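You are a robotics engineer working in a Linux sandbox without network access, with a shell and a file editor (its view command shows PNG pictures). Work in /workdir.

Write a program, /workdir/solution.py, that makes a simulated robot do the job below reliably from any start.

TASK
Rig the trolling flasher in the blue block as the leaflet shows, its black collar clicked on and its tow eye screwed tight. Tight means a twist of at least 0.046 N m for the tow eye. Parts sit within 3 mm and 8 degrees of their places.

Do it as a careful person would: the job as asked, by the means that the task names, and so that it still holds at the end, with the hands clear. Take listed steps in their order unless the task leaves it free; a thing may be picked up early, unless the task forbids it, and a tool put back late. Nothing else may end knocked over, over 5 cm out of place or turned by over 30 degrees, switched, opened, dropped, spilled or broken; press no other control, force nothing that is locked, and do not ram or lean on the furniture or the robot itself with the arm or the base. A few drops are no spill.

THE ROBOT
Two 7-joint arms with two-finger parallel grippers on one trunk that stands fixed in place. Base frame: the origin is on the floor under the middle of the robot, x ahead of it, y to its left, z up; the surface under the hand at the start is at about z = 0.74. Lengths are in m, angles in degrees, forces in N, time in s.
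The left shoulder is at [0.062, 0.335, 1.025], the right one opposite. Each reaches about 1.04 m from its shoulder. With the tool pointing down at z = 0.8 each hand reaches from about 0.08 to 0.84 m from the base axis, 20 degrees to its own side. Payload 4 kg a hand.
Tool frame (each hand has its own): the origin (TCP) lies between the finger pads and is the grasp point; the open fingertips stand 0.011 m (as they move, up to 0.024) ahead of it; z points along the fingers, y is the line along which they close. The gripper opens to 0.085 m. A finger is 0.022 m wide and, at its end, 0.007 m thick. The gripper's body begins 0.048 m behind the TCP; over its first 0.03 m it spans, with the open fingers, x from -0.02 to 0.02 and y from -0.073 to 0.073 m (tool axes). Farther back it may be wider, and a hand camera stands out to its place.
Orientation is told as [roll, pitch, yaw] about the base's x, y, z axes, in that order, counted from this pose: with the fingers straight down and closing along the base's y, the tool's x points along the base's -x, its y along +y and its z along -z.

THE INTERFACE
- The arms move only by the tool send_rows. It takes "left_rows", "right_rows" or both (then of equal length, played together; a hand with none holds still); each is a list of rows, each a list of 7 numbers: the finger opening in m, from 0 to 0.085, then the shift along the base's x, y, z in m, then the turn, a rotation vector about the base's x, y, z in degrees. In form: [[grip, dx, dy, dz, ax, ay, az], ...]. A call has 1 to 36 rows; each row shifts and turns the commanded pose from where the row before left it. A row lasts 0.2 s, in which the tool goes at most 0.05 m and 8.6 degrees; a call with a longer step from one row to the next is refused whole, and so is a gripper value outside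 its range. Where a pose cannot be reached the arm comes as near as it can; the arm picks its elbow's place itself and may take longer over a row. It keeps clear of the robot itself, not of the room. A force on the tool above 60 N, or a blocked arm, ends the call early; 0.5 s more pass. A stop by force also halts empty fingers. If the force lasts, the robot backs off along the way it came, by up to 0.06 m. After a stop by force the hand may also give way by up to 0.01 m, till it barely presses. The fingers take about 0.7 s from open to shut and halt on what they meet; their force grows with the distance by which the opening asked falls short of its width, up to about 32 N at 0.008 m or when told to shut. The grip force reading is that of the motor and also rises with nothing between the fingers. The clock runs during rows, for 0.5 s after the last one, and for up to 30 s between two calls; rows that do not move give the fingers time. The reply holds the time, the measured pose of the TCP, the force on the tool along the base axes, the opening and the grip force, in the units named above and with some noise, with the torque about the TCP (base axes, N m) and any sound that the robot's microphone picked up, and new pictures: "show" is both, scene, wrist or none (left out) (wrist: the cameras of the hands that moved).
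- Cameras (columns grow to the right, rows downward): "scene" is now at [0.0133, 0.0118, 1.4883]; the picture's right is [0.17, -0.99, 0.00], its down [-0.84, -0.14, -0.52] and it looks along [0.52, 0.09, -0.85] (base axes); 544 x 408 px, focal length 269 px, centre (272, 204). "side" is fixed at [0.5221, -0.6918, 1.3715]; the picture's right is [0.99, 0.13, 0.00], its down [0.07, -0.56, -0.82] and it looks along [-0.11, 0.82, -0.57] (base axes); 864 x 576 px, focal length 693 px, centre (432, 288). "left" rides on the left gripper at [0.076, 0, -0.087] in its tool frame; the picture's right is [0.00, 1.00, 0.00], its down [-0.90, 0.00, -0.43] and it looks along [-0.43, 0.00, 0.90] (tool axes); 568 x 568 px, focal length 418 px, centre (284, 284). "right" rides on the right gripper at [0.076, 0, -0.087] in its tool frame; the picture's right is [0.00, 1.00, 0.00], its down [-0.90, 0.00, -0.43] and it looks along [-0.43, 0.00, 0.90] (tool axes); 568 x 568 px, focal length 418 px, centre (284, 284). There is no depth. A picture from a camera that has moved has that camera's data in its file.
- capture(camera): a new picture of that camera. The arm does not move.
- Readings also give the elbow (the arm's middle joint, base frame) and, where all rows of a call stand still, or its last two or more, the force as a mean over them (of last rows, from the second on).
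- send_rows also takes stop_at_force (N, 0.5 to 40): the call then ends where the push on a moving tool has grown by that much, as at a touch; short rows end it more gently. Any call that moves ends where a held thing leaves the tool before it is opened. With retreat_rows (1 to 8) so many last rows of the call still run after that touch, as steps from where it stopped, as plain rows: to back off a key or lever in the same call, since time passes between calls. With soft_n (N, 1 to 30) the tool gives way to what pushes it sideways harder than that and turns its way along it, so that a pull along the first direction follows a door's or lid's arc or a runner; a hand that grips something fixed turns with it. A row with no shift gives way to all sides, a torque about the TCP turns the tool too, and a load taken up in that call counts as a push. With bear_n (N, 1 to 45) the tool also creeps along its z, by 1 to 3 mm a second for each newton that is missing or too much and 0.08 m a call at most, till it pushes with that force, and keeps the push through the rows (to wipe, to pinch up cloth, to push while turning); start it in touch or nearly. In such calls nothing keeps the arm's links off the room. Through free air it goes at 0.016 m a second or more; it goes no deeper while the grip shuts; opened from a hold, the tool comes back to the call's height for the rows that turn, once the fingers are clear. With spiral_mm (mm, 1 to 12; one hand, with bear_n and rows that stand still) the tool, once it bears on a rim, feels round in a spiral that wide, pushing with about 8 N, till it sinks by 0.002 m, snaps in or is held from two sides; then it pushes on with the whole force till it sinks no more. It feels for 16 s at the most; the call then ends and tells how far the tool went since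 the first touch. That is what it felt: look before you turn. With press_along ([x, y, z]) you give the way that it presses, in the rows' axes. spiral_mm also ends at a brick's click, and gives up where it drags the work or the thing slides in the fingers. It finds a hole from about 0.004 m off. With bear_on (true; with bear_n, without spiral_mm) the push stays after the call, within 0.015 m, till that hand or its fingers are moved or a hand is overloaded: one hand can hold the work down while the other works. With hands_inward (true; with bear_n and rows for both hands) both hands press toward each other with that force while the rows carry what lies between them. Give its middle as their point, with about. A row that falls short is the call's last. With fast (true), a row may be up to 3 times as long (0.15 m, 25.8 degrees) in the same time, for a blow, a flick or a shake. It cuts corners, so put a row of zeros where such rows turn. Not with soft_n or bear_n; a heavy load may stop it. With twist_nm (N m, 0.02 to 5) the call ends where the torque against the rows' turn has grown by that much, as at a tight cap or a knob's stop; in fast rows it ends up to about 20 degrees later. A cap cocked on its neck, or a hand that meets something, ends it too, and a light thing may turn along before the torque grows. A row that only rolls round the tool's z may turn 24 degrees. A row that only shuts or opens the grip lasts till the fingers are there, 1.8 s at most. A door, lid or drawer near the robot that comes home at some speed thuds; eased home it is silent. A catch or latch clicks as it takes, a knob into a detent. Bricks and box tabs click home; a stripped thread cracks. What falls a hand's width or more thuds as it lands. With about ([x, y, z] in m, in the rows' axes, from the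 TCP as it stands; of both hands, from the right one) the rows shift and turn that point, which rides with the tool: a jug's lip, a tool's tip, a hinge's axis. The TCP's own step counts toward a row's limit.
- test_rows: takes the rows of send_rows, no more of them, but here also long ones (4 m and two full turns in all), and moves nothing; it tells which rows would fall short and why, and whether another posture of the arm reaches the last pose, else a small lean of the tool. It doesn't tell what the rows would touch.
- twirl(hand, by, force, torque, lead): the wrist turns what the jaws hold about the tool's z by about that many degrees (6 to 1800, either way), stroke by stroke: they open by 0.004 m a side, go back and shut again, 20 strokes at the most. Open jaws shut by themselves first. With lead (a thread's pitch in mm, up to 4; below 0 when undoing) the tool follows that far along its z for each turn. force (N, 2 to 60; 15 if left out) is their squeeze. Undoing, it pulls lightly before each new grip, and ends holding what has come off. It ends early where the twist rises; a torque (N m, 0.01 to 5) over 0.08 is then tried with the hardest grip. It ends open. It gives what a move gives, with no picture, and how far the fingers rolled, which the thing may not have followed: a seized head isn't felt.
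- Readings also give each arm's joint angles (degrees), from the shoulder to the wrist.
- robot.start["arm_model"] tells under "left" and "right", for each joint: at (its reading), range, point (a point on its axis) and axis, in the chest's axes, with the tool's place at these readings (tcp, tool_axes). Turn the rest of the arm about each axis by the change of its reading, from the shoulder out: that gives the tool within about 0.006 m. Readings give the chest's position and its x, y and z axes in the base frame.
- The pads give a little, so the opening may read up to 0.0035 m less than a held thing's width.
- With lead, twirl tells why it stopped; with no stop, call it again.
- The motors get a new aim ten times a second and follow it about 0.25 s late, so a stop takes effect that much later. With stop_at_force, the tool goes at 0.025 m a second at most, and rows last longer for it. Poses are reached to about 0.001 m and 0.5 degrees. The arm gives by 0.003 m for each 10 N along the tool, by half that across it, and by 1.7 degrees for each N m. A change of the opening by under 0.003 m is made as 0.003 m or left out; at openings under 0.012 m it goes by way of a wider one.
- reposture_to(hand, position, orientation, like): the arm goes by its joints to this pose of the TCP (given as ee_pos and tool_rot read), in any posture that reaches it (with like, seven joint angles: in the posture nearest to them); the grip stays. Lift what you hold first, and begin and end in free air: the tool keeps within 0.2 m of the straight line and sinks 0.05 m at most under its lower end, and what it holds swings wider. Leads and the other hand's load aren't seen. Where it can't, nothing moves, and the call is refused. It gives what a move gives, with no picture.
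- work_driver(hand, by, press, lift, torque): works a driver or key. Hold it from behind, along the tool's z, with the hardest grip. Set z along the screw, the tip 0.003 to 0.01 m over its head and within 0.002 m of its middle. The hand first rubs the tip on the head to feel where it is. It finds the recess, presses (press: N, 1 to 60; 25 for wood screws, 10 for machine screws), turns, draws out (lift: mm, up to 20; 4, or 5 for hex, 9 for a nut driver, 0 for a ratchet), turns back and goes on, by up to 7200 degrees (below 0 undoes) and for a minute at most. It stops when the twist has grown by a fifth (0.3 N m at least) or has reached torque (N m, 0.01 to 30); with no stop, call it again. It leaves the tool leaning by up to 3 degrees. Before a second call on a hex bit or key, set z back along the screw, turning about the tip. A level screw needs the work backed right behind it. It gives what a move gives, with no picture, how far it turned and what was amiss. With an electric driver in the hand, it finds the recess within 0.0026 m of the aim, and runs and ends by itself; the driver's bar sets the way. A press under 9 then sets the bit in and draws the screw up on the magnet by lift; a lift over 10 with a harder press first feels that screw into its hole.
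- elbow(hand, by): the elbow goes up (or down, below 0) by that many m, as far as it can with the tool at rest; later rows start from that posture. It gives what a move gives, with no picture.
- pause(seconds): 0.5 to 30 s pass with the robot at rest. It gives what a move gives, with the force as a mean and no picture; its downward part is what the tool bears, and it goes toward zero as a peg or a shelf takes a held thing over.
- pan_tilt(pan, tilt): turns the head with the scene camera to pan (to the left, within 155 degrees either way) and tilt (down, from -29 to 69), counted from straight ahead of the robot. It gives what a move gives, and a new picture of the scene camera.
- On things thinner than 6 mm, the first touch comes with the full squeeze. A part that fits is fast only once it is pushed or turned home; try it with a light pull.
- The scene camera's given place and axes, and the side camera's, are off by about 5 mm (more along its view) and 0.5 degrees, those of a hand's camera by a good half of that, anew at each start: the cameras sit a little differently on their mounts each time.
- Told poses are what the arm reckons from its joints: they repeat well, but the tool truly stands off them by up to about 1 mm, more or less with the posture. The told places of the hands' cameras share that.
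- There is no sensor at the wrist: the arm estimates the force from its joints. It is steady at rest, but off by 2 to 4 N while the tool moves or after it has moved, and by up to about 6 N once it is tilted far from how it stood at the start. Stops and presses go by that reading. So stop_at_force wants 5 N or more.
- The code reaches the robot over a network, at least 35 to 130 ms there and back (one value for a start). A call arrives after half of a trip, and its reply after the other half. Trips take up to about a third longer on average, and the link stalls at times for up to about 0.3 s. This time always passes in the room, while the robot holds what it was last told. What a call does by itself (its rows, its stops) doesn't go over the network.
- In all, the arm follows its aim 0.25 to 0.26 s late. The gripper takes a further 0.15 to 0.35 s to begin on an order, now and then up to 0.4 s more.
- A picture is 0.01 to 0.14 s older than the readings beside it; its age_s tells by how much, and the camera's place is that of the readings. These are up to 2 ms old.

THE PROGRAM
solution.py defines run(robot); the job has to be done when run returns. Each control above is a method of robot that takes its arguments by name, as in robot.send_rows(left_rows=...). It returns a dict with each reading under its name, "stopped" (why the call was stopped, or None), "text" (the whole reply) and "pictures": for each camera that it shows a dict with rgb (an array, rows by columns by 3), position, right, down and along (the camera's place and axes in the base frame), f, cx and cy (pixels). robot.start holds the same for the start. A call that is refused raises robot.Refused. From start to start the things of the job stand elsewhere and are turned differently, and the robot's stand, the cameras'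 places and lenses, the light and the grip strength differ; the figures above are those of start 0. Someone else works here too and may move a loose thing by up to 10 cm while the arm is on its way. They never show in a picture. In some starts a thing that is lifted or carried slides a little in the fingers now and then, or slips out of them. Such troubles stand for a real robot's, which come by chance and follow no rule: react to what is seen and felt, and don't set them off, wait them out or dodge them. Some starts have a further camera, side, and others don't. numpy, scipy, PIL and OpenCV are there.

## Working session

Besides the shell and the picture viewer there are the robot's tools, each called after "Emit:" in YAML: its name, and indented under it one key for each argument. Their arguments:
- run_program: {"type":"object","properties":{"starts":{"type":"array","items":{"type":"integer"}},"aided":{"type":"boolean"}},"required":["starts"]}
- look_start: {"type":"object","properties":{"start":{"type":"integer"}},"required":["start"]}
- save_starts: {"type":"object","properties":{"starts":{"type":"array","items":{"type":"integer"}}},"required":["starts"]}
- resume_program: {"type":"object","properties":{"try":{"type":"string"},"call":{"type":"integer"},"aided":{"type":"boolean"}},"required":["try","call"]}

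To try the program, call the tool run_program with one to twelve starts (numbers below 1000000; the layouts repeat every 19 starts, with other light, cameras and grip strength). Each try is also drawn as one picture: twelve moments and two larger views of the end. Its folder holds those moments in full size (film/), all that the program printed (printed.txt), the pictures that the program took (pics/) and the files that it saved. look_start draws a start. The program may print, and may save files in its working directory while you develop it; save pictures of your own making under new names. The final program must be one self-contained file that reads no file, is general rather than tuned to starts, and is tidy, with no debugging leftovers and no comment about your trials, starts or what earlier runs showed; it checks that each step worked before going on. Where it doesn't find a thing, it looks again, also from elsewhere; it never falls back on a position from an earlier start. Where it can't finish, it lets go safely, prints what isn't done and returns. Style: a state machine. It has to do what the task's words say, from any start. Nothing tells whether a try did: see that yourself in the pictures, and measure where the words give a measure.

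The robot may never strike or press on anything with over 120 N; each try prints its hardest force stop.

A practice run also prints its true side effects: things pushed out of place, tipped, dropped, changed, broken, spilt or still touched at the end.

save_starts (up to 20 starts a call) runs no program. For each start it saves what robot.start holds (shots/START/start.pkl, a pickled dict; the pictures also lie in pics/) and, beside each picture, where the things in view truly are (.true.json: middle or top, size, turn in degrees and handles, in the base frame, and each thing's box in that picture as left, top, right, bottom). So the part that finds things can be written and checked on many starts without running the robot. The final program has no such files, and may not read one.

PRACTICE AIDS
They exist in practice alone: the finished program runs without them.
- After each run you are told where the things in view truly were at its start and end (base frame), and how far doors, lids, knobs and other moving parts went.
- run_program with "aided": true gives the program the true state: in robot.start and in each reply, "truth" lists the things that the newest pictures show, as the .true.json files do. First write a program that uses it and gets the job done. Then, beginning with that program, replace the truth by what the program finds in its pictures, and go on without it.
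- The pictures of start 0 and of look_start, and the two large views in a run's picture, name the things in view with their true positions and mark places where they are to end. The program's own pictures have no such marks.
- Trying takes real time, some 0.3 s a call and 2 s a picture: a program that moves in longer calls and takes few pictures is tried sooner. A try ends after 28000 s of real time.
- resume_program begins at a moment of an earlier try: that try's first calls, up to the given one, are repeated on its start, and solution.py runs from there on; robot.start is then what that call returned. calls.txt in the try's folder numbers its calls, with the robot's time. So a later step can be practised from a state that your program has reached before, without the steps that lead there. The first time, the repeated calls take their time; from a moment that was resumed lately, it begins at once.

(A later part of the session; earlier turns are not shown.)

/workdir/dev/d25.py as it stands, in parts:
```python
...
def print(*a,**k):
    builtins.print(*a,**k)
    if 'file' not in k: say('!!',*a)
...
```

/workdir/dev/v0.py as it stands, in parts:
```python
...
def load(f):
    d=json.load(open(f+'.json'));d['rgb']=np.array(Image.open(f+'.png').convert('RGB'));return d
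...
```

Emit:
run_program:
  starts: [100,101,102,103,104,105,106,107,108,109,110,111]
  aided: false

```text
start 100: the program ran to its end; ended at 1557 s after 561 calls; force stops 0; side effects: none; picture: runs/026_start100/film.png
truly, at the start (base frame, m): keel weight middle [0.357, 0.166, 0.766], turned 32.0 degrees; green rig bead middle [0.29, 0.337, 0.763], turned 68.0 degrees; star bush middle [0.396, 0.415, 0.767], turned -178.0 degrees; disc star middle [0.49, 0.35, 0.779], turned -90.0 degrees; red rig bead middle [0.289, -0.028, 0.763], turned -124.0 degrees; leaf carrier middle [0.553, 0.188, 0.775], turned -16.0 degrees; core tube middle [0.525, -0.065, 0.783], turned -90.0 degrees; rotor leaf middle [0.511, -0.125, 0.804], turned 0.0 degrees; rotor leaf middle [0.511, -0.17, 0.804], turned 0.0 degrees; rotor leaf middle [0.511, -0.215, 0.804], turned 0.0 degrees; rotor leaf middle [0.511, -0.26, 0.804], turned 0.0 degrees; leaf hood middle [0.311, -0.226, 0.767], turned -122.0 degrees; red rig bead middle [0.472, -0.175, 0.763], turned 83.0 degrees; nose cone middle [0.34, -0.16, 0.766], turned -90.0 degrees; green rig bead middle [0.542, -0.023, 0.763], turned 5.0 degrees; flasher shaft middle [0.4, 0.074, 0.772], turned 0.0 degrees
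truly, at the end (base frame, m): keel weight middle [0.475, 0.06, 0.795], turned 61.0 degrees; green rig bead middle [0.473, 0.06, 0.969], turned 165.0 degrees; star bush middle [0.475, 0.06, 0.822], turned -143.0 degrees; disc star middle [0.475, 0.061, 0.821], turned -93.0 degrees; red rig bead middle [0.474, 0.061, 0.835], turned -173.0 degrees; leaf carrier middle [0.474, 0.06, 0.857], turned 2.0 degrees; core tube middle [0.474, 0.06, 0.9], turned -7.0 degrees; rotor leaf middle [0.472, 0.083, 0.884], turned 92.0 degrees; rotor leaf middle [0.451, 0.06, 0.884], turned -178.0 degrees; rotor leaf middle [0.495, 0.062, 0.884], turned 2.0 degrees; rotor leaf middle [0.474, 0.039, 0.884], turned -88.0 degrees; leaf hood middle [0.473, 0.06, 0.929], turned -112.0 degrees; red rig bead middle [0.473, 0.06, 0.944], turned 91.0 degrees; nose cone middle [0.473, 0.06, 0.956], turned -80.0 degrees; flasher shaft middle [0.474, 0.06, 0.873], turned -91.0 degrees; star collar middle [0.475, 0.06, 0.826], turned 5.0 degrees
Step 17: the green bead slipped from the fingers.
The flasher is rigged.

start 101: the program ran to its end; ended at 1920 s after 649 calls; force stops 0; side effects: none; picture: runs/026_start101/film.png
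truly, at the start (base frame, m): keel weight middle [0.447, 0.09, 0.766], turned 5.0 degrees; green rig bead middle [0.305, 0.14, 0.763], turned -51.0 degrees; star bush middle [0.352, 0.157, 0.767], turned 86.0 degrees; disc star middle [0.49, 0.25, 0.779], turned -90.0 degrees; red rig bead middle [0.289, 0.004, 0.763], turned -118.0 degrees; leaf carrier middle [0.546, 0.124, 0.775], turned -80.0 degrees; core tube middle [0.525, -0.165, 0.783], turned -90.0 degrees; rotor leaf middle [0.511, -0.225, 0.804], turned 0.0 degrees; rotor leaf middle [0.511, -0.27, 0.804], turned 0.0 degrees; rotor leaf middle [0.511, -0.315, 0.804], turned 0.0 degrees; rotor leaf middle [0.511, -0.36, 0.804], turned 0.0 degrees; leaf hood middle [0.275, -0.277, 0.763], turned 1.0 degrees; red rig bead middle [0.437, -0.136, 0.763], turned -171.0 degrees; nose cone middle [0.34, -0.26, 0.766], turned -90.0 degrees; green rig bead middle [0.495, 0.032, 0.763], turned -90.0 degrees; flasher shaft middle [0.4, -0.026, 0.772], turned 0.0 degrees
truly, at the end (base frame, m): keel weight middle [0.476, -0.04, 0.795], turned 124.0 degrees; green rig bead middle [0.477, -0.04, 0.969], turned -81.0 degrees; star bush middle [0.476, -0.04, 0.822], turned 117.0 degrees; disc star middle [0.476, -0.04, 0.821], turned -93.0 degrees; red rig bead middle [0.477, -0.04, 0.944], turned -79.0 degrees; leaf carrier middle [0.476, -0.04, 0.857], turned -91.0 degrees; core tube middle [0.477, -0.04, 0.9], turned -74.0 degrees; rotor leaf middle [0.455, -0.04, 0.884], turned 179.0 degrees; rotor leaf middle [0.477, -0.062, 0.884], turned -91.0 degrees; rotor leaf middle [0.478, -0.018, 0.884], turned 89.0 degrees; rotor leaf middle [0.499, -0.041, 0.884], turned -1.0 degrees; leaf hood middle [0.477,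 -0.04, 0.929], turned 22.0 degrees; red rig bead middle [0.476, -0.04, 0.835], turned 157.0 degrees; nose cone middle [0.477, -0.04, 0.956], turned -82.0 degrees; green rig bead middle [0.476, -0.04, 0.808], turned -59.0 degrees; flasher shaft middle [0.476, -0.04, 0.873], turned 89.0 degrees
Step 2: the keel weight slipped from the fingers.
Step 2: the keel weight is not where it was.
Step 12: the leaf slipped from the fingers.
The flasher is rigged.

start 102: the program ran to its end; ended at 1583 s after 545 calls; force stops 0; side effects: none; picture: runs/026_start102/film.png
truly, at the start (base frame, m): keel weight middle [0.311, 0.343, 0.766], turned 65.0 degrees; green rig bead middle [0.238, -0.089, 0.763], turned -26.0 degrees; star bush middle [0.21, 0.187, 0.75], turned 142.0 degrees; disc star middle [0.44, 0.3, 0.779], turned -90.0 degrees; red rig bead middle [0.343, 0.35, 0.763], turned -161.0 degrees; leaf carrier middle [0.493, 0.162, 0.775], turned -56.0 degrees; core tube middle [0.475, -0.115, 0.783], turned -90.0 degrees; rotor leaf middle [0.461, -0.175, 0.804], turned 0.0 degrees; rotor leaf middle [0.461, -0.22, 0.804], turned 0.0 degrees; rotor leaf middle [0.461, -0.265, 0.804], turned 0.0 degrees; rotor leaf middle [0.461, -0.31, 0.804], turned 0.0 degrees; leaf hood middle [0.275, -0.271, 0.767], turned 15.0 degrees; red rig bead middle [0.489, -0.048, 0.763], turned -167.0 degrees; nose cone middle [0.29, -0.21, 0.766], turned -90.0 degrees; green rig bead middle [0.399, -0.078, 0.763], turned 81.0 degrees; flasher shaft middle [0.35, 0.024, 0.772], turned 0.0 degrees
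truly, at the end (base frame, m): keel weight middle [0.425, 0.01, 0.795], turned 138.0 degrees; green rig bead middle [0.426, 0.01, 0.969], turned 2.0 degrees; star bush middle [0.425, 0.01, 0.822], turned -143.0 degrees; disc star middle [0.425, 0.01, 0.821], turned -90.0 degrees; red rig bead middle [0.426, 0.01, 0.944], turned -132.0 degrees; leaf carrier middle [0.425, 0.01, 0.857], turned -91.0 degrees; core tube middle [0.426, 0.01, 0.9], turned 179.0 degrees; rotor leaf middle [0.403, 0.009, 0.884], turned 179.0 degrees; rotor leaf middle [0.426, -0.013, 0.884], turned -91.0 degrees; rotor leaf middle [0.427, 0.031, 0.884], turned 89.0 degrees; rotor leaf middle [0.447, 0.009, 0.884], turned -1.0 degrees; leaf hood middle [0.426, 0.01, 0.929], turned 20.0 degrees; red rig bead middle [0.425, 0.01, 0.835], turned 111.0 degrees; nose cone middle [0.426, 0.01, 0.956], turned -82.0 degrees; green rig bead middle [0.425, 0.01, 0.808], turned -53.0 degrees; flasher shaft middle [0.425, 0.01, 0.873], turned -92.0 degrees
The flasher is rigged.

start 103: the program ran to its end; ended at 1629 s after 528 calls; force stops 0; side effects: none; picture: runs/026_start103/film.png
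truly, at the start (base frame, m): keel weight middle [0.356, 0.228, 0.766], turned 151.0 degrees; green rig bead middle [0.495, 0.001, 0.763], turned 25.0 degrees; star bush middle [0.283, 0.054, 0.767], turned 145.0 degrees; disc star middle [0.44, 0.2, 0.779], turned -90.0 degrees; red rig bead middle [0.257, -0.14, 0.763], turned 46.0 degrees; leaf carrier middle [0.455, 0.065, 0.775], turned -90.0 degrees; core tube middle [0.475, -0.215, 0.783], turned -90.0 degrees; rotor leaf middle [0.461, -0.275, 0.804], turned 0.0 degrees; rotor leaf middle [0.461, -0.32, 0.804], turned 0.0 degrees; rotor leaf middle [0.461, -0.365, 0.804], turned 0.0 degrees; rotor leaf middle [0.461, -0.41, 0.804], turned 0.0 degrees; leaf hood middle [0.287, -0.434, 0.767], turned -166.0 degrees; red rig bead middle [0.41, -0.356, 0.763], turned -23.0 degrees; nose cone middle [0.29, -0.31, 0.766], turned -90.0 degrees; green rig bead middle [0.531, -0.224, 0.763], turned 67.0 degrees; flasher shaft middle [0.35, -0.076, 0.772], turned 0.0 degrees
truly, at the end (base frame, m): keel weight middle [0.426, -0.09, 0.795], turned -170.0 degrees; green rig bead middle [0.426, -0.09, 0.808], turned 154.0 degrees; star bush middle [0.426, -0.09, 0.822], turned 65.0 degrees; disc star middle [0.427, -0.09, 0.821], turned -90.0 degrees; red rig bead middle [0.427, -0.09, 0.835], turned 73.0 degrees; leaf carrier middle [0.427, -0.09, 0.857], turned -89.0 degrees; core tube middle [0.428, -0.09, 0.9], turned -169.0 degrees; rotor leaf middle [0.406, -0.091, 0.885], turned -179.0 degrees; rotor leaf middle [0.429, -0.113, 0.884], turned -89.0 degrees; rotor leaf middle [0.428, -0.069, 0.884], turned 91.0 degrees; rotor leaf middle [0.45, -0.089, 0.884], turned 1.0 degrees; leaf hood middle [0.428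, -0.09, 0.929], turned 51.0 degrees; red rig bead middle [0.429, -0.09, 0.944], turned -1.0 degrees; nose cone middle [0.429, -0.09, 0.956], turned -81.0 degrees; green rig bead middle [0.429, -0.09, 0.969], turned 87.0 degrees; flasher shaft middle [0.427, -0.09, 0.873], turned 90.0 degrees
The flasher is rigged.

start 104: the program ran to its end; ended at 1585 s after 555 calls; force stops 0; side effects: none; picture: runs/026_start104/film.png
truly, at the start (base frame, m): keel weight middle [0.4, -0.181, 0.766], turned 133.0 degrees; green rig bead middle [0.443, 0.121, 0.763], turned 105.0 degrees; star bush middle [0.432, 0.325, 0.767], turned -100.0 degrees; disc star middle [0.59, 0.25, 0.779], turned -90.0 degrees; red rig bead middle [0.495, 0.156, 0.763], turned 49.0 degrees; leaf carrier middle [0.583, 0.13, 0.775], turned -109.0 degrees; core tube middle [0.625, -0.165, 0.783], turned -90.0 degrees; rotor leaf middle [0.611, -0.225, 0.804], turned 0.0 degrees; rotor leaf middle [0.611, -0.27, 0.804], turned 0.0 degrees; rotor leaf middle [0.611, -0.315, 0.804], turned 0.0 degrees; rotor leaf middle [0.611, -0.36, 0.804], turned 0.0 degrees; leaf hood middle [0.522, -0.332, 0.767], turned -133.0 degrees; red rig bead middle [0.697, -0.216, 0.745], turned -178.0 degrees; nose cone middle [0.44, -0.26, 0.765], turned -90.0 degrees; green rig bead middle [0.647, -0.318, 0.763], turned -73.0 degrees; flasher shaft middle [0.5, -0.026, 0.772], turned 0.0 degrees
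truly, at the end (base frame, m): keel weight middle [0.575, -0.041, 0.795], turned 106.0 degrees; green rig bead middle [0.575, -0.041, 0.808], turned 84.0 degrees; star bush middle [0.575, -0.041, 0.822], turned -126.0 degrees; disc star middle [0.575, -0.041, 0.821], turned -88.0 degrees; red rig bead middle [0.575, -0.041, 0.835], turned 9.0 degrees; leaf carrier middle [0.574, -0.041, 0.857], turned 179.0 degrees; core tube middle [0.574, -0.041, 0.9], turned -100.0 degrees; rotor leaf middle [0.597, -0.041, 0.884], turned -1.0 degrees; rotor leaf middle [0.576, -0.019, 0.884], turned 89.0 degrees; rotor leaf middle [0.553, -0.04, 0.884], turned 179.0 degrees; rotor leaf middle [0.574, -0.063, 0.884], turned -91.0 degrees; leaf hood middle [0.575, -0.04, 0.929], turned -89.0 degrees; red rig bead middle [0.574, -0.04, 0.944], turned 61.0 degrees; nose cone middle [0.574, -0.04, 0.956], turned -99.0 degrees; green rig bead middle [0.574, -0.04, 0.969], turned -67.0 degrees; flasher shaft middle [0.575, -0.04, 0.873], turned 88.0 degrees
The flasher is rigged.

start 105: the program ran to its end; ended at 1640 s after 568 calls; force stops 0; side effects: none; picture: runs/026_start105/film.png
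truly, at the start (base frame, m): keel weight middle [0.38, 0.381, 0.766], turned -37.0 degrees; green rig bead middle [0.514, 0.17, 0.763], turned -171.0 degrees; star bush middle [0.552, 0.419, 0.767], turned 96.0 degrees; disc star middle [0.54, 0.35, 0.779], turned -90.0 degrees; red rig bead middle [0.42, 0.215, 0.763], turned -175.0 degrees; leaf carrier middle [0.598, 0.176, 0.775], turned -120.0 degrees; core tube middle [0.575, -0.065, 0.783], turned -90.0 degrees; rotor leaf middle [0.561, -0.125, 0.804], turned 0.0 degrees; rotor leaf middle [0.561, -0.17, 0.804], turned 0.0 degrees; rotor leaf middle [0.561, -0.215, 0.804], turned 0.0 degrees; rotor leaf middle [0.561, -0.26, 0.804], turned 0.0 degrees; leaf hood middle [0.481, -0.262, 0.767], turned 57.0 degrees; red rig bead middle [0.475, -0.142, 0.763], turned 171.0 degrees; nose cone middle [0.39, -0.16, 0.766], turned -90.0 degrees; green rig bead middle [0.371, 0.109, 0.763], turned 71.0 degrees; flasher shaft middle [0.45, 0.074, 0.772], turned 0.0 degrees
truly, at the end (base frame, m): keel weight middle [0.525, 0.06, 0.795], turned -40.0 degrees; green rig bead middle [0.525, 0.06, 0.808], turned -172.0 degrees; star bush middle [0.525, 0.061, 0.822], turned 74.0 degrees; disc star middle [0.525, 0.061, 0.821], turned -91.0 degrees; red rig bead middle [0.524, 0.061, 0.835], turned 136.0 degrees; leaf carrier middle [0.524, 0.06, 0.857], turned -89.0 degrees; core tube middle [0.524, 0.06, 0.9], turned -35.0 degrees; rotor leaf middle [0.523, 0.083, 0.884], turned 91.0 degrees; rotor leaf middle [0.501, 0.06, 0.884], turned -179.0 degrees; rotor leaf middle [0.524, 0.039, 0.884], turned -89.0 degrees; rotor leaf middle [0.545, 0.062, 0.884], turned 1.0 degrees; leaf hood middle [0.523, 0.061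, 0.929], turned 55.0 degrees; red rig bead middle [0.523, 0.061, 0.944], turned -156.0 degrees; nose cone middle [0.523, 0.061, 0.956], turned -30.0 degrees; green rig bead middle [0.523, 0.061, 0.969], turned 61.0 degrees; flasher shaft middle [0.524, 0.06, 0.873], turned -91.0 degrees
Step 6: the collar slipped from the fingers.
Step 15: the red bead is not between the fingers.
The flasher is rigged.

start 106: the program ran to its end; ended at 1256 s after 478 calls; force stops 0; side effects: fl carrier on the floor; picture: runs/026_start106/film.png
truly, at the start (base frame, m): keel weight middle [0.472, 0.139, 0.766], turned -98.0 degrees; green rig bead middle [0.435, 0.232, 0.763], turned -30.0 degrees; star bush middle [0.472, 0.072, 0.767], turned 102.0 degrees; disc star middle [0.54, 0.2, 0.779], turned -90.0 degrees; red rig bead middle [0.341, 0.012, 0.763], turned -132.0 degrees; leaf carrier middle [0.317, -0.078, 0.768], turned -48.0 degrees; core tube middle [0.575, -0.215, 0.783], turned -90.0 degrees; rotor leaf middle [0.561, -0.275, 0.804], turned 0.0 degrees; rotor leaf middle [0.561, -0.32, 0.804], turned 0.0 degrees; rotor leaf middle [0.561, -0.365, 0.804], turned 0.0 degrees; rotor leaf middle [0.561, -0.41, 0.804], turned 0.0 degrees; leaf hood middle [0.469, -0.372, 0.767], turned -37.0 degrees; red rig bead middle [0.539, -0.211, 0.763], turned 55.0 degrees; nose cone middle [0.39, -0.31, 0.766], turned -90.0 degrees; green rig bead middle [0.455, -0.291, 0.763], turned -14.0 degrees; flasher shaft middle [0.45, -0.076, 0.772], turned 0.0 degrees
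truly, at the end (base frame, m): keel weight middle [0.525, -0.09, 0.795], turned -110.0 degrees; green rig bead middle [0.435, 0.232, 0.763], turned -30.0 degrees; star bush middle [0.525, -0.09, 0.822], turned 72.0 degrees; disc star middle [0.525, -0.089, 0.821], turned -88.0 degrees; red rig bead middle [0.341, 0.012, 0.763], turned -132.0 degrees; leaf carrier middle [0.303, -0.387, 0.017], turned 173.0 degrees; core tube middle [0.575, -0.215, 0.783], turned -90.0 degrees; rotor leaf middle [0.561, -0.275, 0.804], turned 0.0 degrees; rotor leaf middle [0.561, -0.32, 0.804], turned 0.0 degrees; rotor leaf middle [0.561, -0.365, 0.804], turned 0.0 degrees; rotor leaf middle [0.561, -0.41, 0.804], turned 0.0 degrees; leaf hood middle [0.469, -0.372, 0.767], turned -37.0 degrees; red rig bead middle [0.525, -0.09, 0.835], turned -49.0 degrees; nose cone middle [0.39, -0.31, 0.766], turned -90.0 degrees; green rig bead middle [0.525, -0.09, 0.808], turned -9.0 degrees; flasher shaft middle [0.525, -0.09, 0.873], turned 90.0 degrees
Step 3: the green bead is not between the fingers.
Step 7: the red bead does not go over the shaft.
Step 8: the leaf carrier slipped from the fingers.
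Step 8: the leaf carrier is not to be seen.
Step 8: the leaf carrier is not to be seen.
Step 8: the leaf carrier is not to be seen.
Step 8: the leaf carrier is not to be seen.
Step 8: the leaf carrier is not to be seen.
Step 8: the leaf carrier is not to be seen.
Not done: leaf carrier, core tube, leaf, leaf, leaf, leaf, leaf hood, red bead, nose cone, green bead, tow eye, setting the star and the rotor square.

start 107: the program ran to its end; ended at 1653 s after 565 calls; force stops 0; side effects: none; picture: runs/026_start107/film.png
truly, at the start (base frame, m): keel weight middle [0.566, 0.413, 0.766], turned 47.0 degrees; green rig bead middle [0.408, 0.301, 0.763], turned 24.0 degrees; star bush middle [0.306, 0.334, 0.767], turned -34.0 degrees; disc star middle [0.49, 0.35, 0.779], turned -90.0 degrees; red rig bead middle [0.511, 0.435, 0.763], turned -141.0 degrees; leaf carrier middle [0.331, 0.427, 0.775], turned 113.0 degrees; core tube middle [0.525, -0.065, 0.783], turned -90.0 degrees; rotor leaf middle [0.511, -0.125, 0.804], turned 0.0 degrees; rotor leaf middle [0.511, -0.17, 0.804], turned 0.0 degrees; rotor leaf middle [0.511, -0.215, 0.804], turned 0.0 degrees; rotor leaf middle [0.511, -0.26, 0.804], turned 0.0 degrees; leaf hood middle [0.424, -0.276, 0.767], turned 106.0 degrees; red rig bead middle [0.558, 0.057, 0.763], turned 2.0 degrees; nose cone middle [0.34, -0.16, 0.766], turned -90.0 degrees; green rig bead middle [0.407, -0.135, 0.763], turned -104.0 degrees; flasher shaft middle [0.4, 0.074, 0.772], turned 0.0 degrees
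truly, at the end (base frame, m): keel weight middle [0.474, 0.06, 0.795], turned 13.0 degrees; green rig bead middle [0.47, 0.06, 0.969], turned 27.0 degrees; star bush middle [0.473, 0.061, 0.822], turned -46.0 degrees; disc star middle [0.473, 0.061, 0.821], turned -91.0 degrees; red rig bead middle [0.471, 0.06, 0.944], turned -173.0 degrees; leaf carrier middle [0.473, 0.06, 0.857], turned 90.0 degrees; core tube middle [0.472, 0.06, 0.9], turned -9.0 degrees; rotor leaf middle [0.471, 0.083, 0.884], turned 90.0 degrees; rotor leaf middle [0.449, 0.061, 0.884], turned -180.0 degrees; rotor leaf middle [0.493, 0.061, 0.885], turned 0.0 degrees; rotor leaf middle [0.471, 0.038, 0.884], turned -90.0 degrees; leaf hood middle [0.471, 0.06, 0.929], turned 102.0 degrees; red rig bead middle [0.473, 0.061, 0.835], turned 44.0 degrees; nose cone middle [0.47, 0.06, 0.956], turned -71.0 degrees; green rig bead middle [0.474, 0.06, 0.808], turned -105.0 degrees; flasher shaft middle [0.472, 0.061, 0.873], turned -90.0 degrees
The flasher is rigged.

start 108: the program ran to its end; ended at 1729 s after 610 calls; force stops 0; side effects: none; picture: runs/026_start108/film.png
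truly, at the start (base frame, m): keel weight middle [0.241, -0.06, 0.766], turned 90.0 degrees; green rig bead middle [0.354, 0.208, 0.763], turned -58.0 degrees; star bush middle [0.317, 0.305, 0.767], turned -23.0 degrees; disc star middle [0.44, 0.25, 0.779], turned -90.0 degrees; red rig bead middle [0.279, 0.257, 0.763], turned -71.0 degrees; leaf carrier middle [0.424, 0.107, 0.775], turned -170.0 degrees; core tube middle [0.475, -0.165, 0.783], turned -90.0 degrees; rotor leaf middle [0.461, -0.225, 0.804], turned 0.0 degrees; rotor leaf middle [0.461, -0.27, 0.804], turned 0.0 degrees; rotor leaf middle [0.461, -0.315, 0.804], turned 0.0 degrees; rotor leaf middle [0.461, -0.36, 0.804], turned 0.0 degrees; leaf hood middle [0.378, -0.38, 0.767], turned 101.0 degrees; red rig bead middle [0.522, -0.12, 0.763], turned -64.0 degrees; nose cone middle [0.29, -0.26, 0.765], turned -90.0 degrees; green rig bead middle [0.503, -0.076, 0.763], turned 164.0 degrees; flasher shaft middle [0.35, -0.026, 0.772], turned 0.0 degrees
truly, at the end (base frame, m): keel weight middle [0.426, -0.04, 0.795], turned 40.0 degrees; green rig bead middle [0.427, -0.04, 0.969], turned -49.0 degrees; star bush middle [0.426, -0.041, 0.822], turned 19.0 degrees; disc star middle [0.426, -0.041, 0.821], turned -90.0 degrees; red rig bead middle [0.427, -0.04, 0.944], turned -70.0 degrees; leaf carrier middle [0.426, -0.04, 0.857], turned -180.0 degrees; core tube middle [0.427, -0.04, 0.9], turned -165.0 degrees; rotor leaf middle [0.405, -0.04, 0.884], turned -180.0 degrees; rotor leaf middle [0.427, -0.062, 0.884], turned -90.0 degrees; rotor leaf middle [0.428, -0.018, 0.884], turned 90.0 degrees; rotor leaf middle [0.449, -0.04, 0.884], turned 0.0 degrees; leaf hood middle [0.427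, -0.04, 0.929], turned 110.0 degrees; red rig bead middle [0.426, -0.04, 0.835], turned -19.0 degrees; nose cone middle [0.427, -0.04, 0.956], turned -111.0 degrees; green rig bead middle [0.426, -0.041, 0.808], turned -179.0 degrees; flasher shaft middle [0.426, -0.04, 0.873], turned 89.0 degrees
Step 4: the star bush slipped from the fingers.
Step 8: the leaf carrier slipped from the fingers.
The flasher is rigged.

start 109: the program ran to its end; ended at 1620 s after 557 calls; force stops 0; side effects: none; picture: runs/026_start109/film.png
truly, at the start (base frame, m): keel weight middle [0.253, -0.231, 0.766], turned 121.0 degrees; green rig bead middle [0.383, -0.007, 0.763], turned 78.0 degrees; star bush middle [0.317, 0.333, 0.75], turned -68.0 degrees; disc star middle [0.44, 0.2, 0.779], turned -90.0 degrees; red rig bead middle [0.371, 0.218, 0.763], turned 6.0 degrees; leaf carrier middle [0.488, 0.071, 0.775], turned 38.0 degrees; core tube middle [0.475, -0.215, 0.783], turned -90.0 degrees; rotor leaf middle [0.461, -0.275, 0.804], turned 0.0 degrees; rotor leaf middle [0.461, -0.32, 0.804], turned 0.0 degrees; rotor leaf middle [0.461, -0.365, 0.804], turned 0.0 degrees; rotor leaf middle [0.461, -0.41, 0.804], turned 0.0 degrees; leaf hood middle [0.251, -0.392, 0.767], turned -112.0 degrees; red rig bead middle [0.499, -0.024, 0.763], turned 148.0 degrees; nose cone middle [0.29, -0.31, 0.765], turned -90.0 degrees; green rig bead middle [0.288, -0.031, 0.763], turned 137.0 degrees; flasher shaft middle [0.35, -0.076, 0.772], turned 0.0 degrees
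truly, at the end (base frame, m): keel weight middle [0.425, -0.091, 0.795], turned 139.0 degrees; green rig bead middle [0.425, -0.09, 0.808], turned 67.0 degrees; star bush middle [0.425, -0.09, 0.822], turned -136.0 degrees; disc star middle [0.425, -0.09, 0.821], turned -89.0 degrees; red rig bead middle [0.423, -0.09, 0.944], turned 17.0 degrees; leaf carrier middle [0.424, -0.09, 0.857], turned 1.0 degrees; core tube middle [0.423, -0.09, 0.9], turned -170.0 degrees; rotor leaf middle [0.401, -0.09, 0.884], turned -179.0 degrees; rotor leaf middle [0.423, -0.112, 0.884], turned -89.0 degrees; rotor leaf middle [0.422, -0.068, 0.884], turned 91.0 degrees; rotor leaf middle [0.445, -0.09, 0.885], turned 1.0 degrees; leaf hood middle [0.423, -0.09, 0.929], turned 108.0 degrees; red rig bead middle [0.424, -0.09, 0.835], turned 164.0 degrees; nose cone middle [0.423, -0.09, 0.956], turned -81.0 degrees; green rig bead middle [0.422, -0.09, 0.969], turned 172.0 degrees; flasher shaft middle [0.424, -0.09, 0.873], turned 89.0 degrees
Step 3: the green bead is not between the fingers.
The flasher is rigged.

start 110: the program ran to its end; ended at 1683 s after 590 calls; force stops 0; side effects: none; picture: runs/026_start110/film.png
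truly, at the start (base frame, m): keel weight middle [0.416, 0.287, 0.766], turned -103.0 degrees; green rig bead middle [0.39, 0.156, 0.763], turned 115.0 degrees; star bush middle [0.49, 0.182, 0.767], turned 59.0 degrees; disc star middle [0.59, 0.2, 0.779], turned -90.0 degrees; red rig bead middle [0.499, 0.073, 0.763], turned 25.0 degrees; leaf carrier middle [0.591, 0.023, 0.775], turned -177.0 degrees; core tube middle [0.625, -0.215, 0.783], turned -90.0 degrees; rotor leaf middle [0.611, -0.275, 0.804], turned 0.0 degrees; rotor leaf middle [0.611, -0.32, 0.804], turned 0.0 degrees; rotor leaf middle [0.611, -0.365, 0.804], turned 0.0 degrees; rotor leaf middle [0.611, -0.41, 0.804], turned 0.0 degrees; leaf hood middle [0.405, -0.151, 0.767], turned 51.0 degrees; red rig bead middle [0.513, -0.311, 0.763], turned 116.0 degrees; nose cone middle [0.44, -0.31, 0.766], turned -90.0 degrees; green rig bead middle [0.663, -0.173, 0.763], turned -137.0 degrees; flasher shaft middle [0.5, -0.076, 0.772], turned 0.0 degrees
truly, at the end (base frame, m): keel weight middle [0.576, -0.09, 0.795], turned -117.0 degrees; green rig bead middle [0.579, -0.09, 0.969], turned 142.0 degrees; star bush middle [0.576, -0.09, 0.822], turned 61.0 degrees; disc star middle [0.576, -0.091, 0.821], turned -89.0 degrees; red rig bead middle [0.576, -0.09, 0.835], turned 1.0 degrees; leaf carrier middle [0.577, -0.09, 0.857], turned -178.0 degrees; core tube middle [0.578, -0.09, 0.9], turned -88.0 degrees; rotor leaf middle [0.599, -0.09, 0.884], turned 2.0 degrees; rotor leaf middle [0.556, -0.089, 0.884], turned -178.0 degrees; rotor leaf middle [0.577, -0.068, 0.884], turned 92.0 degrees; rotor leaf middle [0.579, -0.112, 0.884], turned -88.0 degrees; leaf hood middle [0.578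, -0.09, 0.929], turned 59.0 degrees; red rig bead middle [0.579, -0.09, 0.944], turned 119.0 degrees; nose cone middle [0.579, -0.09, 0.956], turned -79.0 degrees; green rig bead middle [0.576, -0.09, 0.808], turned -172.0 degrees; flasher shaft middle [0.577, -0.09, 0.873], turned 90.0 degrees
Step 3: the green bead slipped from the fingers.
The flasher is rigged.

start 111: the program ran to its end; ended at 1667 s after 557 calls; force stops 0; side effects: none; picture: runs/026_start111/film.png
truly, at the start (base frame, m): keel weight middle [0.249, -0.055, 0.766], turned -79.0 degrees; green rig bead middle [0.228, 0.305, 0.745], turned 165.0 degrees; star bush middle [0.319, 0.203, 0.767], turned 94.0 degrees; disc star middle [0.44, 0.25, 0.779], turned -90.0 degrees; red rig bead middle [0.336, 0.32, 0.763], turned -47.0 degrees; leaf carrier middle [0.455, 0.115, 0.775], turned -90.0 degrees; core tube middle [0.475, -0.165, 0.783], turned -90.0 degrees; rotor leaf middle [0.461, -0.225, 0.804], turned 0.0 degrees; rotor leaf middle [0.461, -0.27, 0.804], turned 0.0 degrees; rotor leaf middle [0.461, -0.315, 0.804], turned 0.0 degrees; rotor leaf middle [0.461, -0.36, 0.804], turned 0.0 degrees; leaf hood middle [0.229, -0.181, 0.765], turned -178.0 degrees; red rig bead middle [0.296, -0.04, 0.763], turned 15.0 degrees; nose cone middle [0.29, -0.26, 0.765], turned -90.0 degrees; green rig bead middle [0.417, -0.267, 0.763], turned -54.0 degrees; flasher shaft middle [0.35, -0.026, 0.772], turned 0.0 degrees
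truly, at the end (base frame, m): keel weight middle [0.426, -0.04, 0.795], turned -110.0 degrees; green rig bead middle [0.428, -0.04, 0.969], turned -158.0 degrees; star bush middle [0.426, -0.04, 0.822], turned 94.0 degrees; disc star middle [0.426, -0.04, 0.821], turned -90.0 degrees; red rig bead middle [0.428, -0.04, 0.944], turned 0.0 degrees; leaf carrier middle [0.426, -0.04, 0.857], turned 0.0 degrees; core tube middle [0.427, -0.04, 0.9], turned -171.0 degrees; rotor leaf middle [0.405, -0.041, 0.884], turned -180.0 degrees; rotor leaf middle [0.428, -0.063, 0.884], turned -90.0 degrees; rotor leaf middle [0.449, -0.039, 0.884], turned 0.0 degrees; rotor leaf middle [0.428, -0.019, 0.884], turned 90.0 degrees; leaf hood middle [0.427, -0.04, 0.929], turned -129.0 degrees; red rig bead middle [0.426, -0.04, 0.835], turned 174.0 degrees; nose cone middle [0.428, -0.04, 0.956], turned -81.0 degrees; green rig bead middle [0.426, -0.04, 0.808], turned -114.0 degrees; flasher shaft middle [0.426, -0.04, 0.873], turned 89.0 degrees
The flasher is rigged.
```

```bash
cd /workdir; cp solution.py dev/bak/final_026.py; ls runs/026_start106 runs/026_start106/film; ls runs/026_start106/pics | wc -l; cat runs/026_start106/printed.txt | head; grep -n "heard\|thud" runs/026_start106/calls.txt | head; head -c 1500 runs/026_start106/calls.txt
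```

```text
runs/026_start106:
calls.txt
film
film.png
pics
printed.txt
solution.py

runs/026_start106/film:
00_0s.png
01_74s.png
02_100s.png
03_143s.png
04_211s.png
05_296s.png
06_372s.png
07_516s.png
08_708s.png
09_980s.png
10_1088s.png
11_1256s.png
328
Step 3: the green bead is not between the fingers.
Step 7: the red bead does not go over the shaft.
Step 8: the leaf carrier slipped from the fingers.
Step 8: the leaf carrier is not to be seen.
Step 8: the leaf carrier is not to be seen.
Step 8: the leaf carrier is not to be seen.
Step 8: the leaf carrier is not to be seen.
Step 8: the leaf carrier is not to be seen.
Step 8: the leaf carrier is not to be seen.
Not done: leaf carrier, core tube, leaf, leaf, leaf, leaf, leaf hood, red bead, nose cone, green bead, tow eye, setting the star and the rotor square.
1 8.0 s reposture_to
2 15.4 s reposture_to
3 16.4 s send_rows
4 18.1 s send_rows
5 19.1 s send_rows
6 20.6 s send_rows
7 21.6 s send_rows
8 25.1 s reposture_to
9 29.6 s reposture_to
10 30.7 s send_rows
11 32.4 s send_rows
12 33.4 s send_rows
13 35.1 s send_rows
14 36.1 s send_rows
15 37.6 s send_rows
16 38.6 s send_rows
17 74.3 s reposture_to
18 75.3 s send_rows
19 76.8 s send_rows
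20 79.3 s send_rows
21 81.1 s send_rows
22 82.9 s send_rows
23 84.7 s send_rows
24 86.5 s send_rows
25 88.3 s send_rows
26 90.2 s send_rows
27 92.0 s send_rows
28 92.8 s send_rows
29 99.8 s reposture_to
30 105.6 s reposture_to
31 106.5 s send_rows
32 107.5 s send_rows
33 108.9 s send_rows
34 110.2 s send_rows
35 112.0 s send_rows
36 114.3 s send_rows
37 116.0 s send_rows
38 117.4 s send_rows
39 119.8 s send_rows
40 120.8 s send_rows
41 122.7 s send_rows
42 126.4 s send_rows
43 128.6 s reposture_to
44 131.7 s reposture_to
45 135.1 s reposture_to
46 136.2 s send_rows
47 137.2 s send_rows
48 138.6 s send_rows
49 142.6 s send_rows
50 144.4 s send_rows
51 146.2 s send_rows
52 147.8 s send_rows
53 149.6 s send_rows
54 153.0 s reposture_to
55 155.2 s reposture_to
56 156.2 s send_rows
57 157.6 s send_rows
58 159.1 s send_rows
59 160.9 s send_rows
60 163.9 s send_rows
61 171.3 s send_rows
62 172.2 s send_rows
63 176.7 s send_rows
64 178.3 s send_rows
65 179.3 s send_rows
66 181.1 s send_rows
67 186.8 s send_rows
68 190.3 s reposture_to
69 191.5 s send_rows
70 192.5 s send_rows
71 193.7 s send_rows
72 200.0 
```

View /workdir/runs/026_start106/film.png

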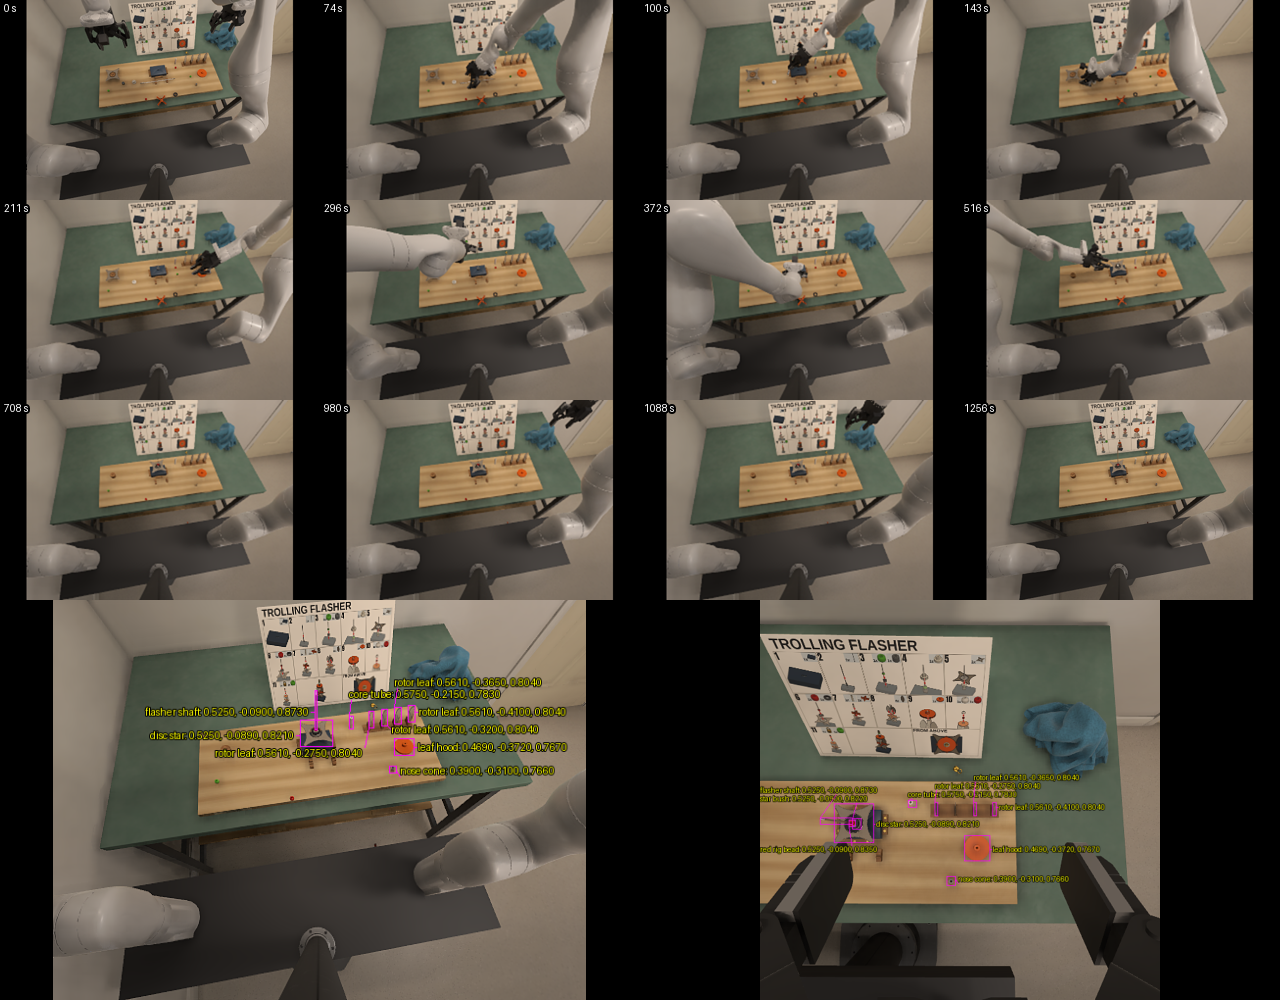

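View /workdir/runs/026_start100/film.png

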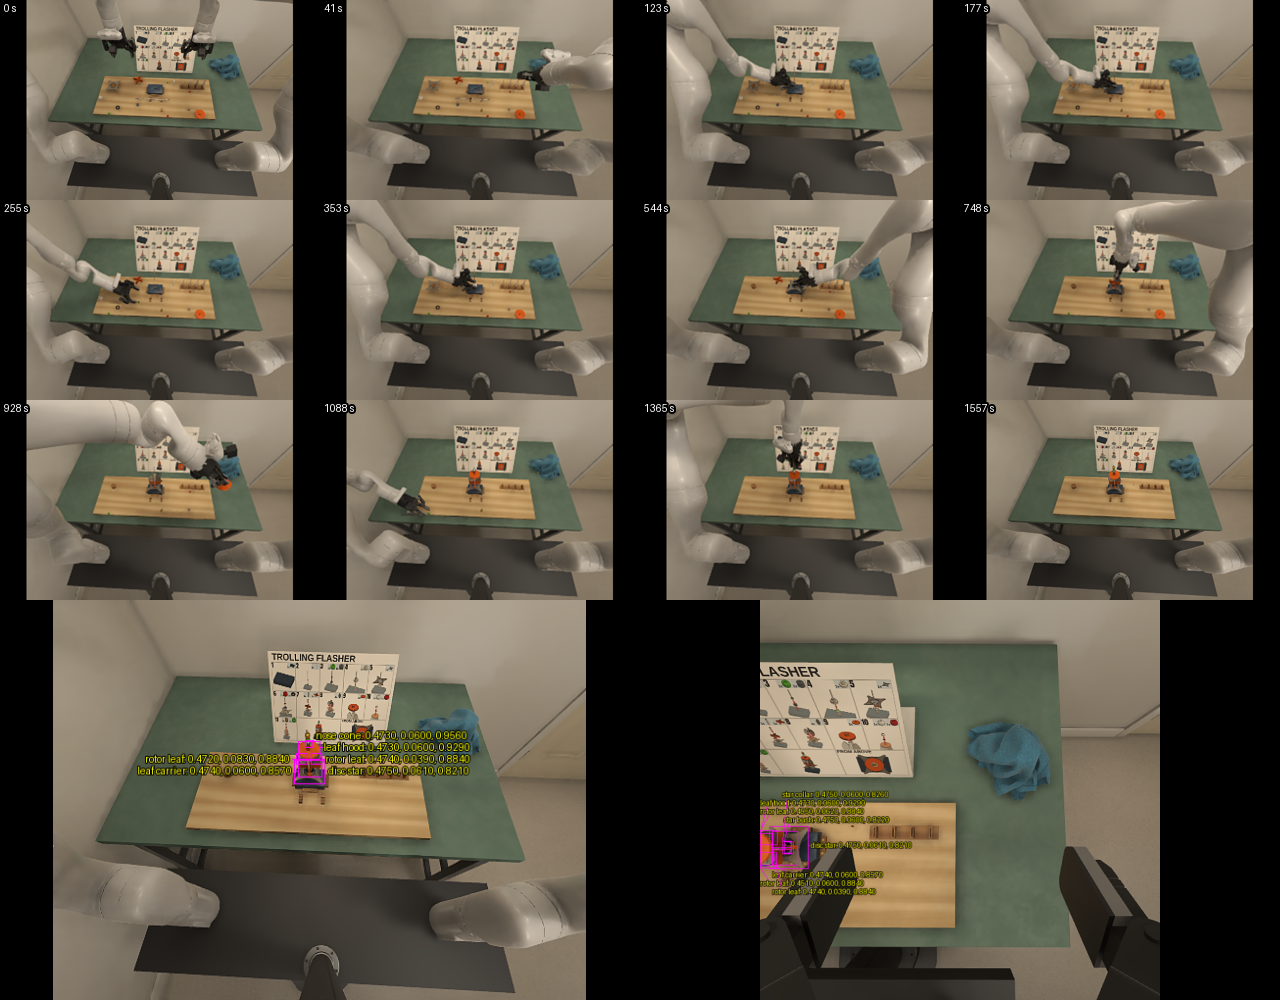

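```bash
cd /workdir; awk '$2>560 && $2<760' runs/026_start106/calls.txt | tr '\n' ';'; echo; ls runs/026_start106/pics | grep png | tr '\n' ' '; cat dev/mont.py
```

```text
215 561.9 s send_rows;216 563.7 s send_rows;217 564.8 s send_rows;218 566.4 s reposture_to;219 570.0 s reposture_to;220 571.0 s send_rows;221 572.4 s send_rows;222 573.7 s send_rows;223 575.6 s send_rows;224 578.2 s send_rows;225 579.3 s pause;226 580.5 s send_rows;227 586.7 s reposture_to;228 592.7 s reposture_to;229 593.7 s send_rows;230 595.2 s send_rows;231 596.8 s send_rows;232 598.6 s send_rows;233 600.5 s send_rows;234 602.3 s send_rows;235 604.1 s send_rows;236 607.1 s send_rows;237 612.7 s send_rows;238 613.5 s send_rows;239 618.1 s send_rows;240 619.7 s send_rows;241 620.7 s send_rows;242 622.5 s send_rows;243 629.0 s reposture_to;244 630.6 s send_rows;245 632.0 s send_rows;246 636.7 s send_rows;247 638.5 s send_rows;248 640.3 s send_rows;249 642.1 s send_rows;250 643.6 s send_rows;251 644.7 s pause;252 646.5 s send_rows;253 654.3 s reposture_to;254 656.3 s send_rows;255 657.7 s send_rows;256 658.7 s send_rows;257 660.0 s send_rows;258 661.0 s send_rows;259 662.5 s send_rows;260 663.5 s send_rows;261 668.7 s reposture_to;262 671.4 s reposture_to;263 672.5 s send_rows;264 674.1 s send_rows;265 675.1 s send_rows;266 676.9 s send_rows;267 677.9 s send_rows;268 679.3 s send_rows;269 680.3 s send_rows;270 681.8 s send_rows;271 682.8 s send_rows;272 708.3 s reposture_to;273 712.4 s reposture_to;274 713.4 s send_rows;275 715.6 s send_rows;276 717.4 s send_rows;277 719.0 s send_rows;278 720.0 s send_rows;279 724.4 s reposture_to;280 727.0 s reposture_to;281 728.0 s send_rows;282 730.2 s send_rows;283 731.3 s send_rows;284 733.1 s send_rows;285 734.2 s send_rows;286 735.7 s send_rows;287 737.4 s send_rows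;
000_left.png 000_right.png 000_scene.png 000_side.png 005_left.png 007_left.png 010_left.png 014_right.png 016_right.png 019_right.png 021_right.png 024_right.png 025_right.png 035_right.png 043_right.png 044_right.png 054_right.png 062_right.png 063_right.png 069_right.png 073_right.png 074_right.png 085_right.png 090_right.png 091_right.png 105_left.png 107_left.png 109_left.png 111_left.png 115_right.png 117_right.png 119_right.png 121_right.png 128_left.png 129_left.png 135_left.png 138_left.png 140_left.png 150_left.png 152_left.png 153_left.png 159_left.png 161_left.png 162_left.png 173_left.png 178_left.png 180_left.png 185_left.png 188_left.png 189_left.png 202_left.png 207_left.png 208_left.png 216_left.png 220_left.png 221_left.png 239_left.png 247_left.png 249_left.png 255_left.png 259_left.png 260_left.png 269_left.png 270_left.png 283_left.png 285_left.png 286_left.png 292_left.png 296_left.png 298_left.png 300_left.png 302_left.png 306_right.png 308_right.png 310_right.png 312_right.png 314_right.png 318_left.png 320_left.png 322_left.png 325_right.png 327_right.png 329_right.png 331_right.png 337_left.png 339_left.png 341_left.png 343_left.png 346_right.png 348_right.png 350_right.png 352_right.png 356_left.png 358_left.png 360_left.png 362_left.png 365_right.png 367_right.png 369_right.png 371_right.png 373_right.png 379_left.png 381_left.png 383_left.png 386_right.png 388_right.png 390_right.png 392_right.png 396_left.png 398_left.png 400_left.png 402_left.png 405_right.png 407_right.png 409_right.png 411_right.png 417_left.png 419_left.png 421_left.png 423_left.png 426_right.png 428_right.png 430_right.png 432_right.png 434_right.png 437_left.png 439_left.png 441_left.png 445_right.png 447_right.png 449_right.png 451_right.png 456_left.png 458_left.png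 460_left.png 462_left.png 465_right.png 467_right.png 469_right.png 472_right.png 475_left.png 477_left.png 479_left.png 481_left.png 484_right.png 486_right.png 489_right.png 491_right.png 493_right.png 498_left.png 500_left.png 502_left.png 505_right.png 507_right.png 509_right.png 511_right.png 515_left.png 517_left.png 519_left.png 521_left.png 524_right.png 526_right.png 528_right.png 530_right.png import sys
from PIL import Image, ImageDraw
def mont(files,out,cols=4,crop=None,scale=1.0,label=True):
    ims=[]
    for f in files:
        im=Image.open(f).convert('RGB') if isinstance(f,str) else (Image.fromarray(f) if not isinstance(f,Image.Image) else f)
        if crop: im=im.crop(crop)
        if scale!=1: im=im.resize((int(im.width*scale),int(im.height*scale)),Image.LANCZOS)
        if label and isinstance(f,str): ImageDraw.Draw(im).text((3,3),f.split('/')[-1][:-4],fill=(255,255,0))
        ims.append(im)
    w=max(i.width for i in ims);h=max(i.height for i in ims);cols=min(cols,len(ims))
    W=Image.new('RGB',(w*cols,h*((len(ims)+cols-1)//cols)))
    for i,im in enumerate(ims): W.paste(im,((i%cols)*w,(i//cols)*h))
    W.save(out)
if __name__=='__main__':
    import argparse
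    a=argparse.ArgumentParser();a.add_argument('files',nargs='+');a.add_argument('-o',default='/tmp/m.png');a.add_argument('-c',type=int,default=4);a.add_argument('--crop');a.add_argument('-s',type=float,default=1)
    a=a.parse_args();mont(a.files,a.o,a.c,tuple(map(int,a.crop.split(','))) if a.crop else None,a.s)
```

```bash
cd /workdir; P=runs/026_start106/pics; python3 dev/mont.py $P/{221,239,247,249,255,259,260,269,270,283,285,286,292,296,298,300}_left.png -c 4 -s 0.65 -o /tmp/m1.png; for n in 260 269 270 283 285 286 292 296; do python3 -c "
import json;d=json.load(open('$P/${n}_left.json'));print($n,{k:v for k,v in d.items() if k in('position','along','t','age_s')})"; done
for s in 100 101 102 103 104 105 107 108 109 110 111; do ls runs/026_start$s/pics/*.png | tail -2 | tr '\n' ' '; echo; done
```

```text
260 {'position': [0.4467, -0.1119, 1.1388], 'along': [0.4084, -0.1185, -0.9051], 'age_s': 0.053}
269 {'position': [0.532, -0.0003, 1.1381], 'along': [0.1921, -0.4064, -0.8932], 'age_s': 0.045}
270 {'position': [0.4501, -0.0382, 1.1376], 'along': [0.1923, -0.4064, -0.8932], 'age_s': 0.023}
283 {'position': [0.4829, -0.0064, 0.9918], 'along': [0.2027, -0.4226, -0.8834], 'age_s': 0.046}
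285 {'position': [0.2717, -0.0424, 0.9555], 'along': [0.0385, -0.1147, -0.9926], 'age_s': 0.048}
286 {'position': [0.2823, -0.0887, 0.9415], 'along': [0.0379, -0.1142, -0.9928], 'age_s': 0.037}
292 {'position': [0.2548, -0.0633, 0.9476], 'along': [0.0716, -0.2124, -0.9746], 'age_s': 0.041}
296 {'position': [0.5623, 0.3206, 1.1547], 'along': [-0.1902, -0.1915, -0.9629], 'age_s': 0.039}
runs/026_start100/pics/618_left.png runs/026_start100/pics/619_left.png 
runs/026_start101/pics/705_right.png runs/026_start101/pics/706_right.png 
runs/026_start102/pics/600_left.png runs/026_start102/pics/601_left.png 
runs/026_start103/pics/584_right.png runs/026_start103/pics/585_right.png 
runs/026_start104/pics/608_left.png runs/026_start104/pics/609_left.png 
runs/026_start105/pics/625_right.png runs/026_start105/pics/626_right.png 
runs/026_start107/pics/622_left.png runs/026_start107/pics/623_left.png 
runs/026_start108/pics/666_right.png runs/026_start108/pics/667_right.png 
runs/026_start109/pics/611_left.png runs/026_start109/pics/612_left.png 
runs/026_start110/pics/646_left.png runs/026_start110/pics/647_left.png 
runs/026_start111/pics/610_left.png runs/026_start111/pics/611_left.png 
```

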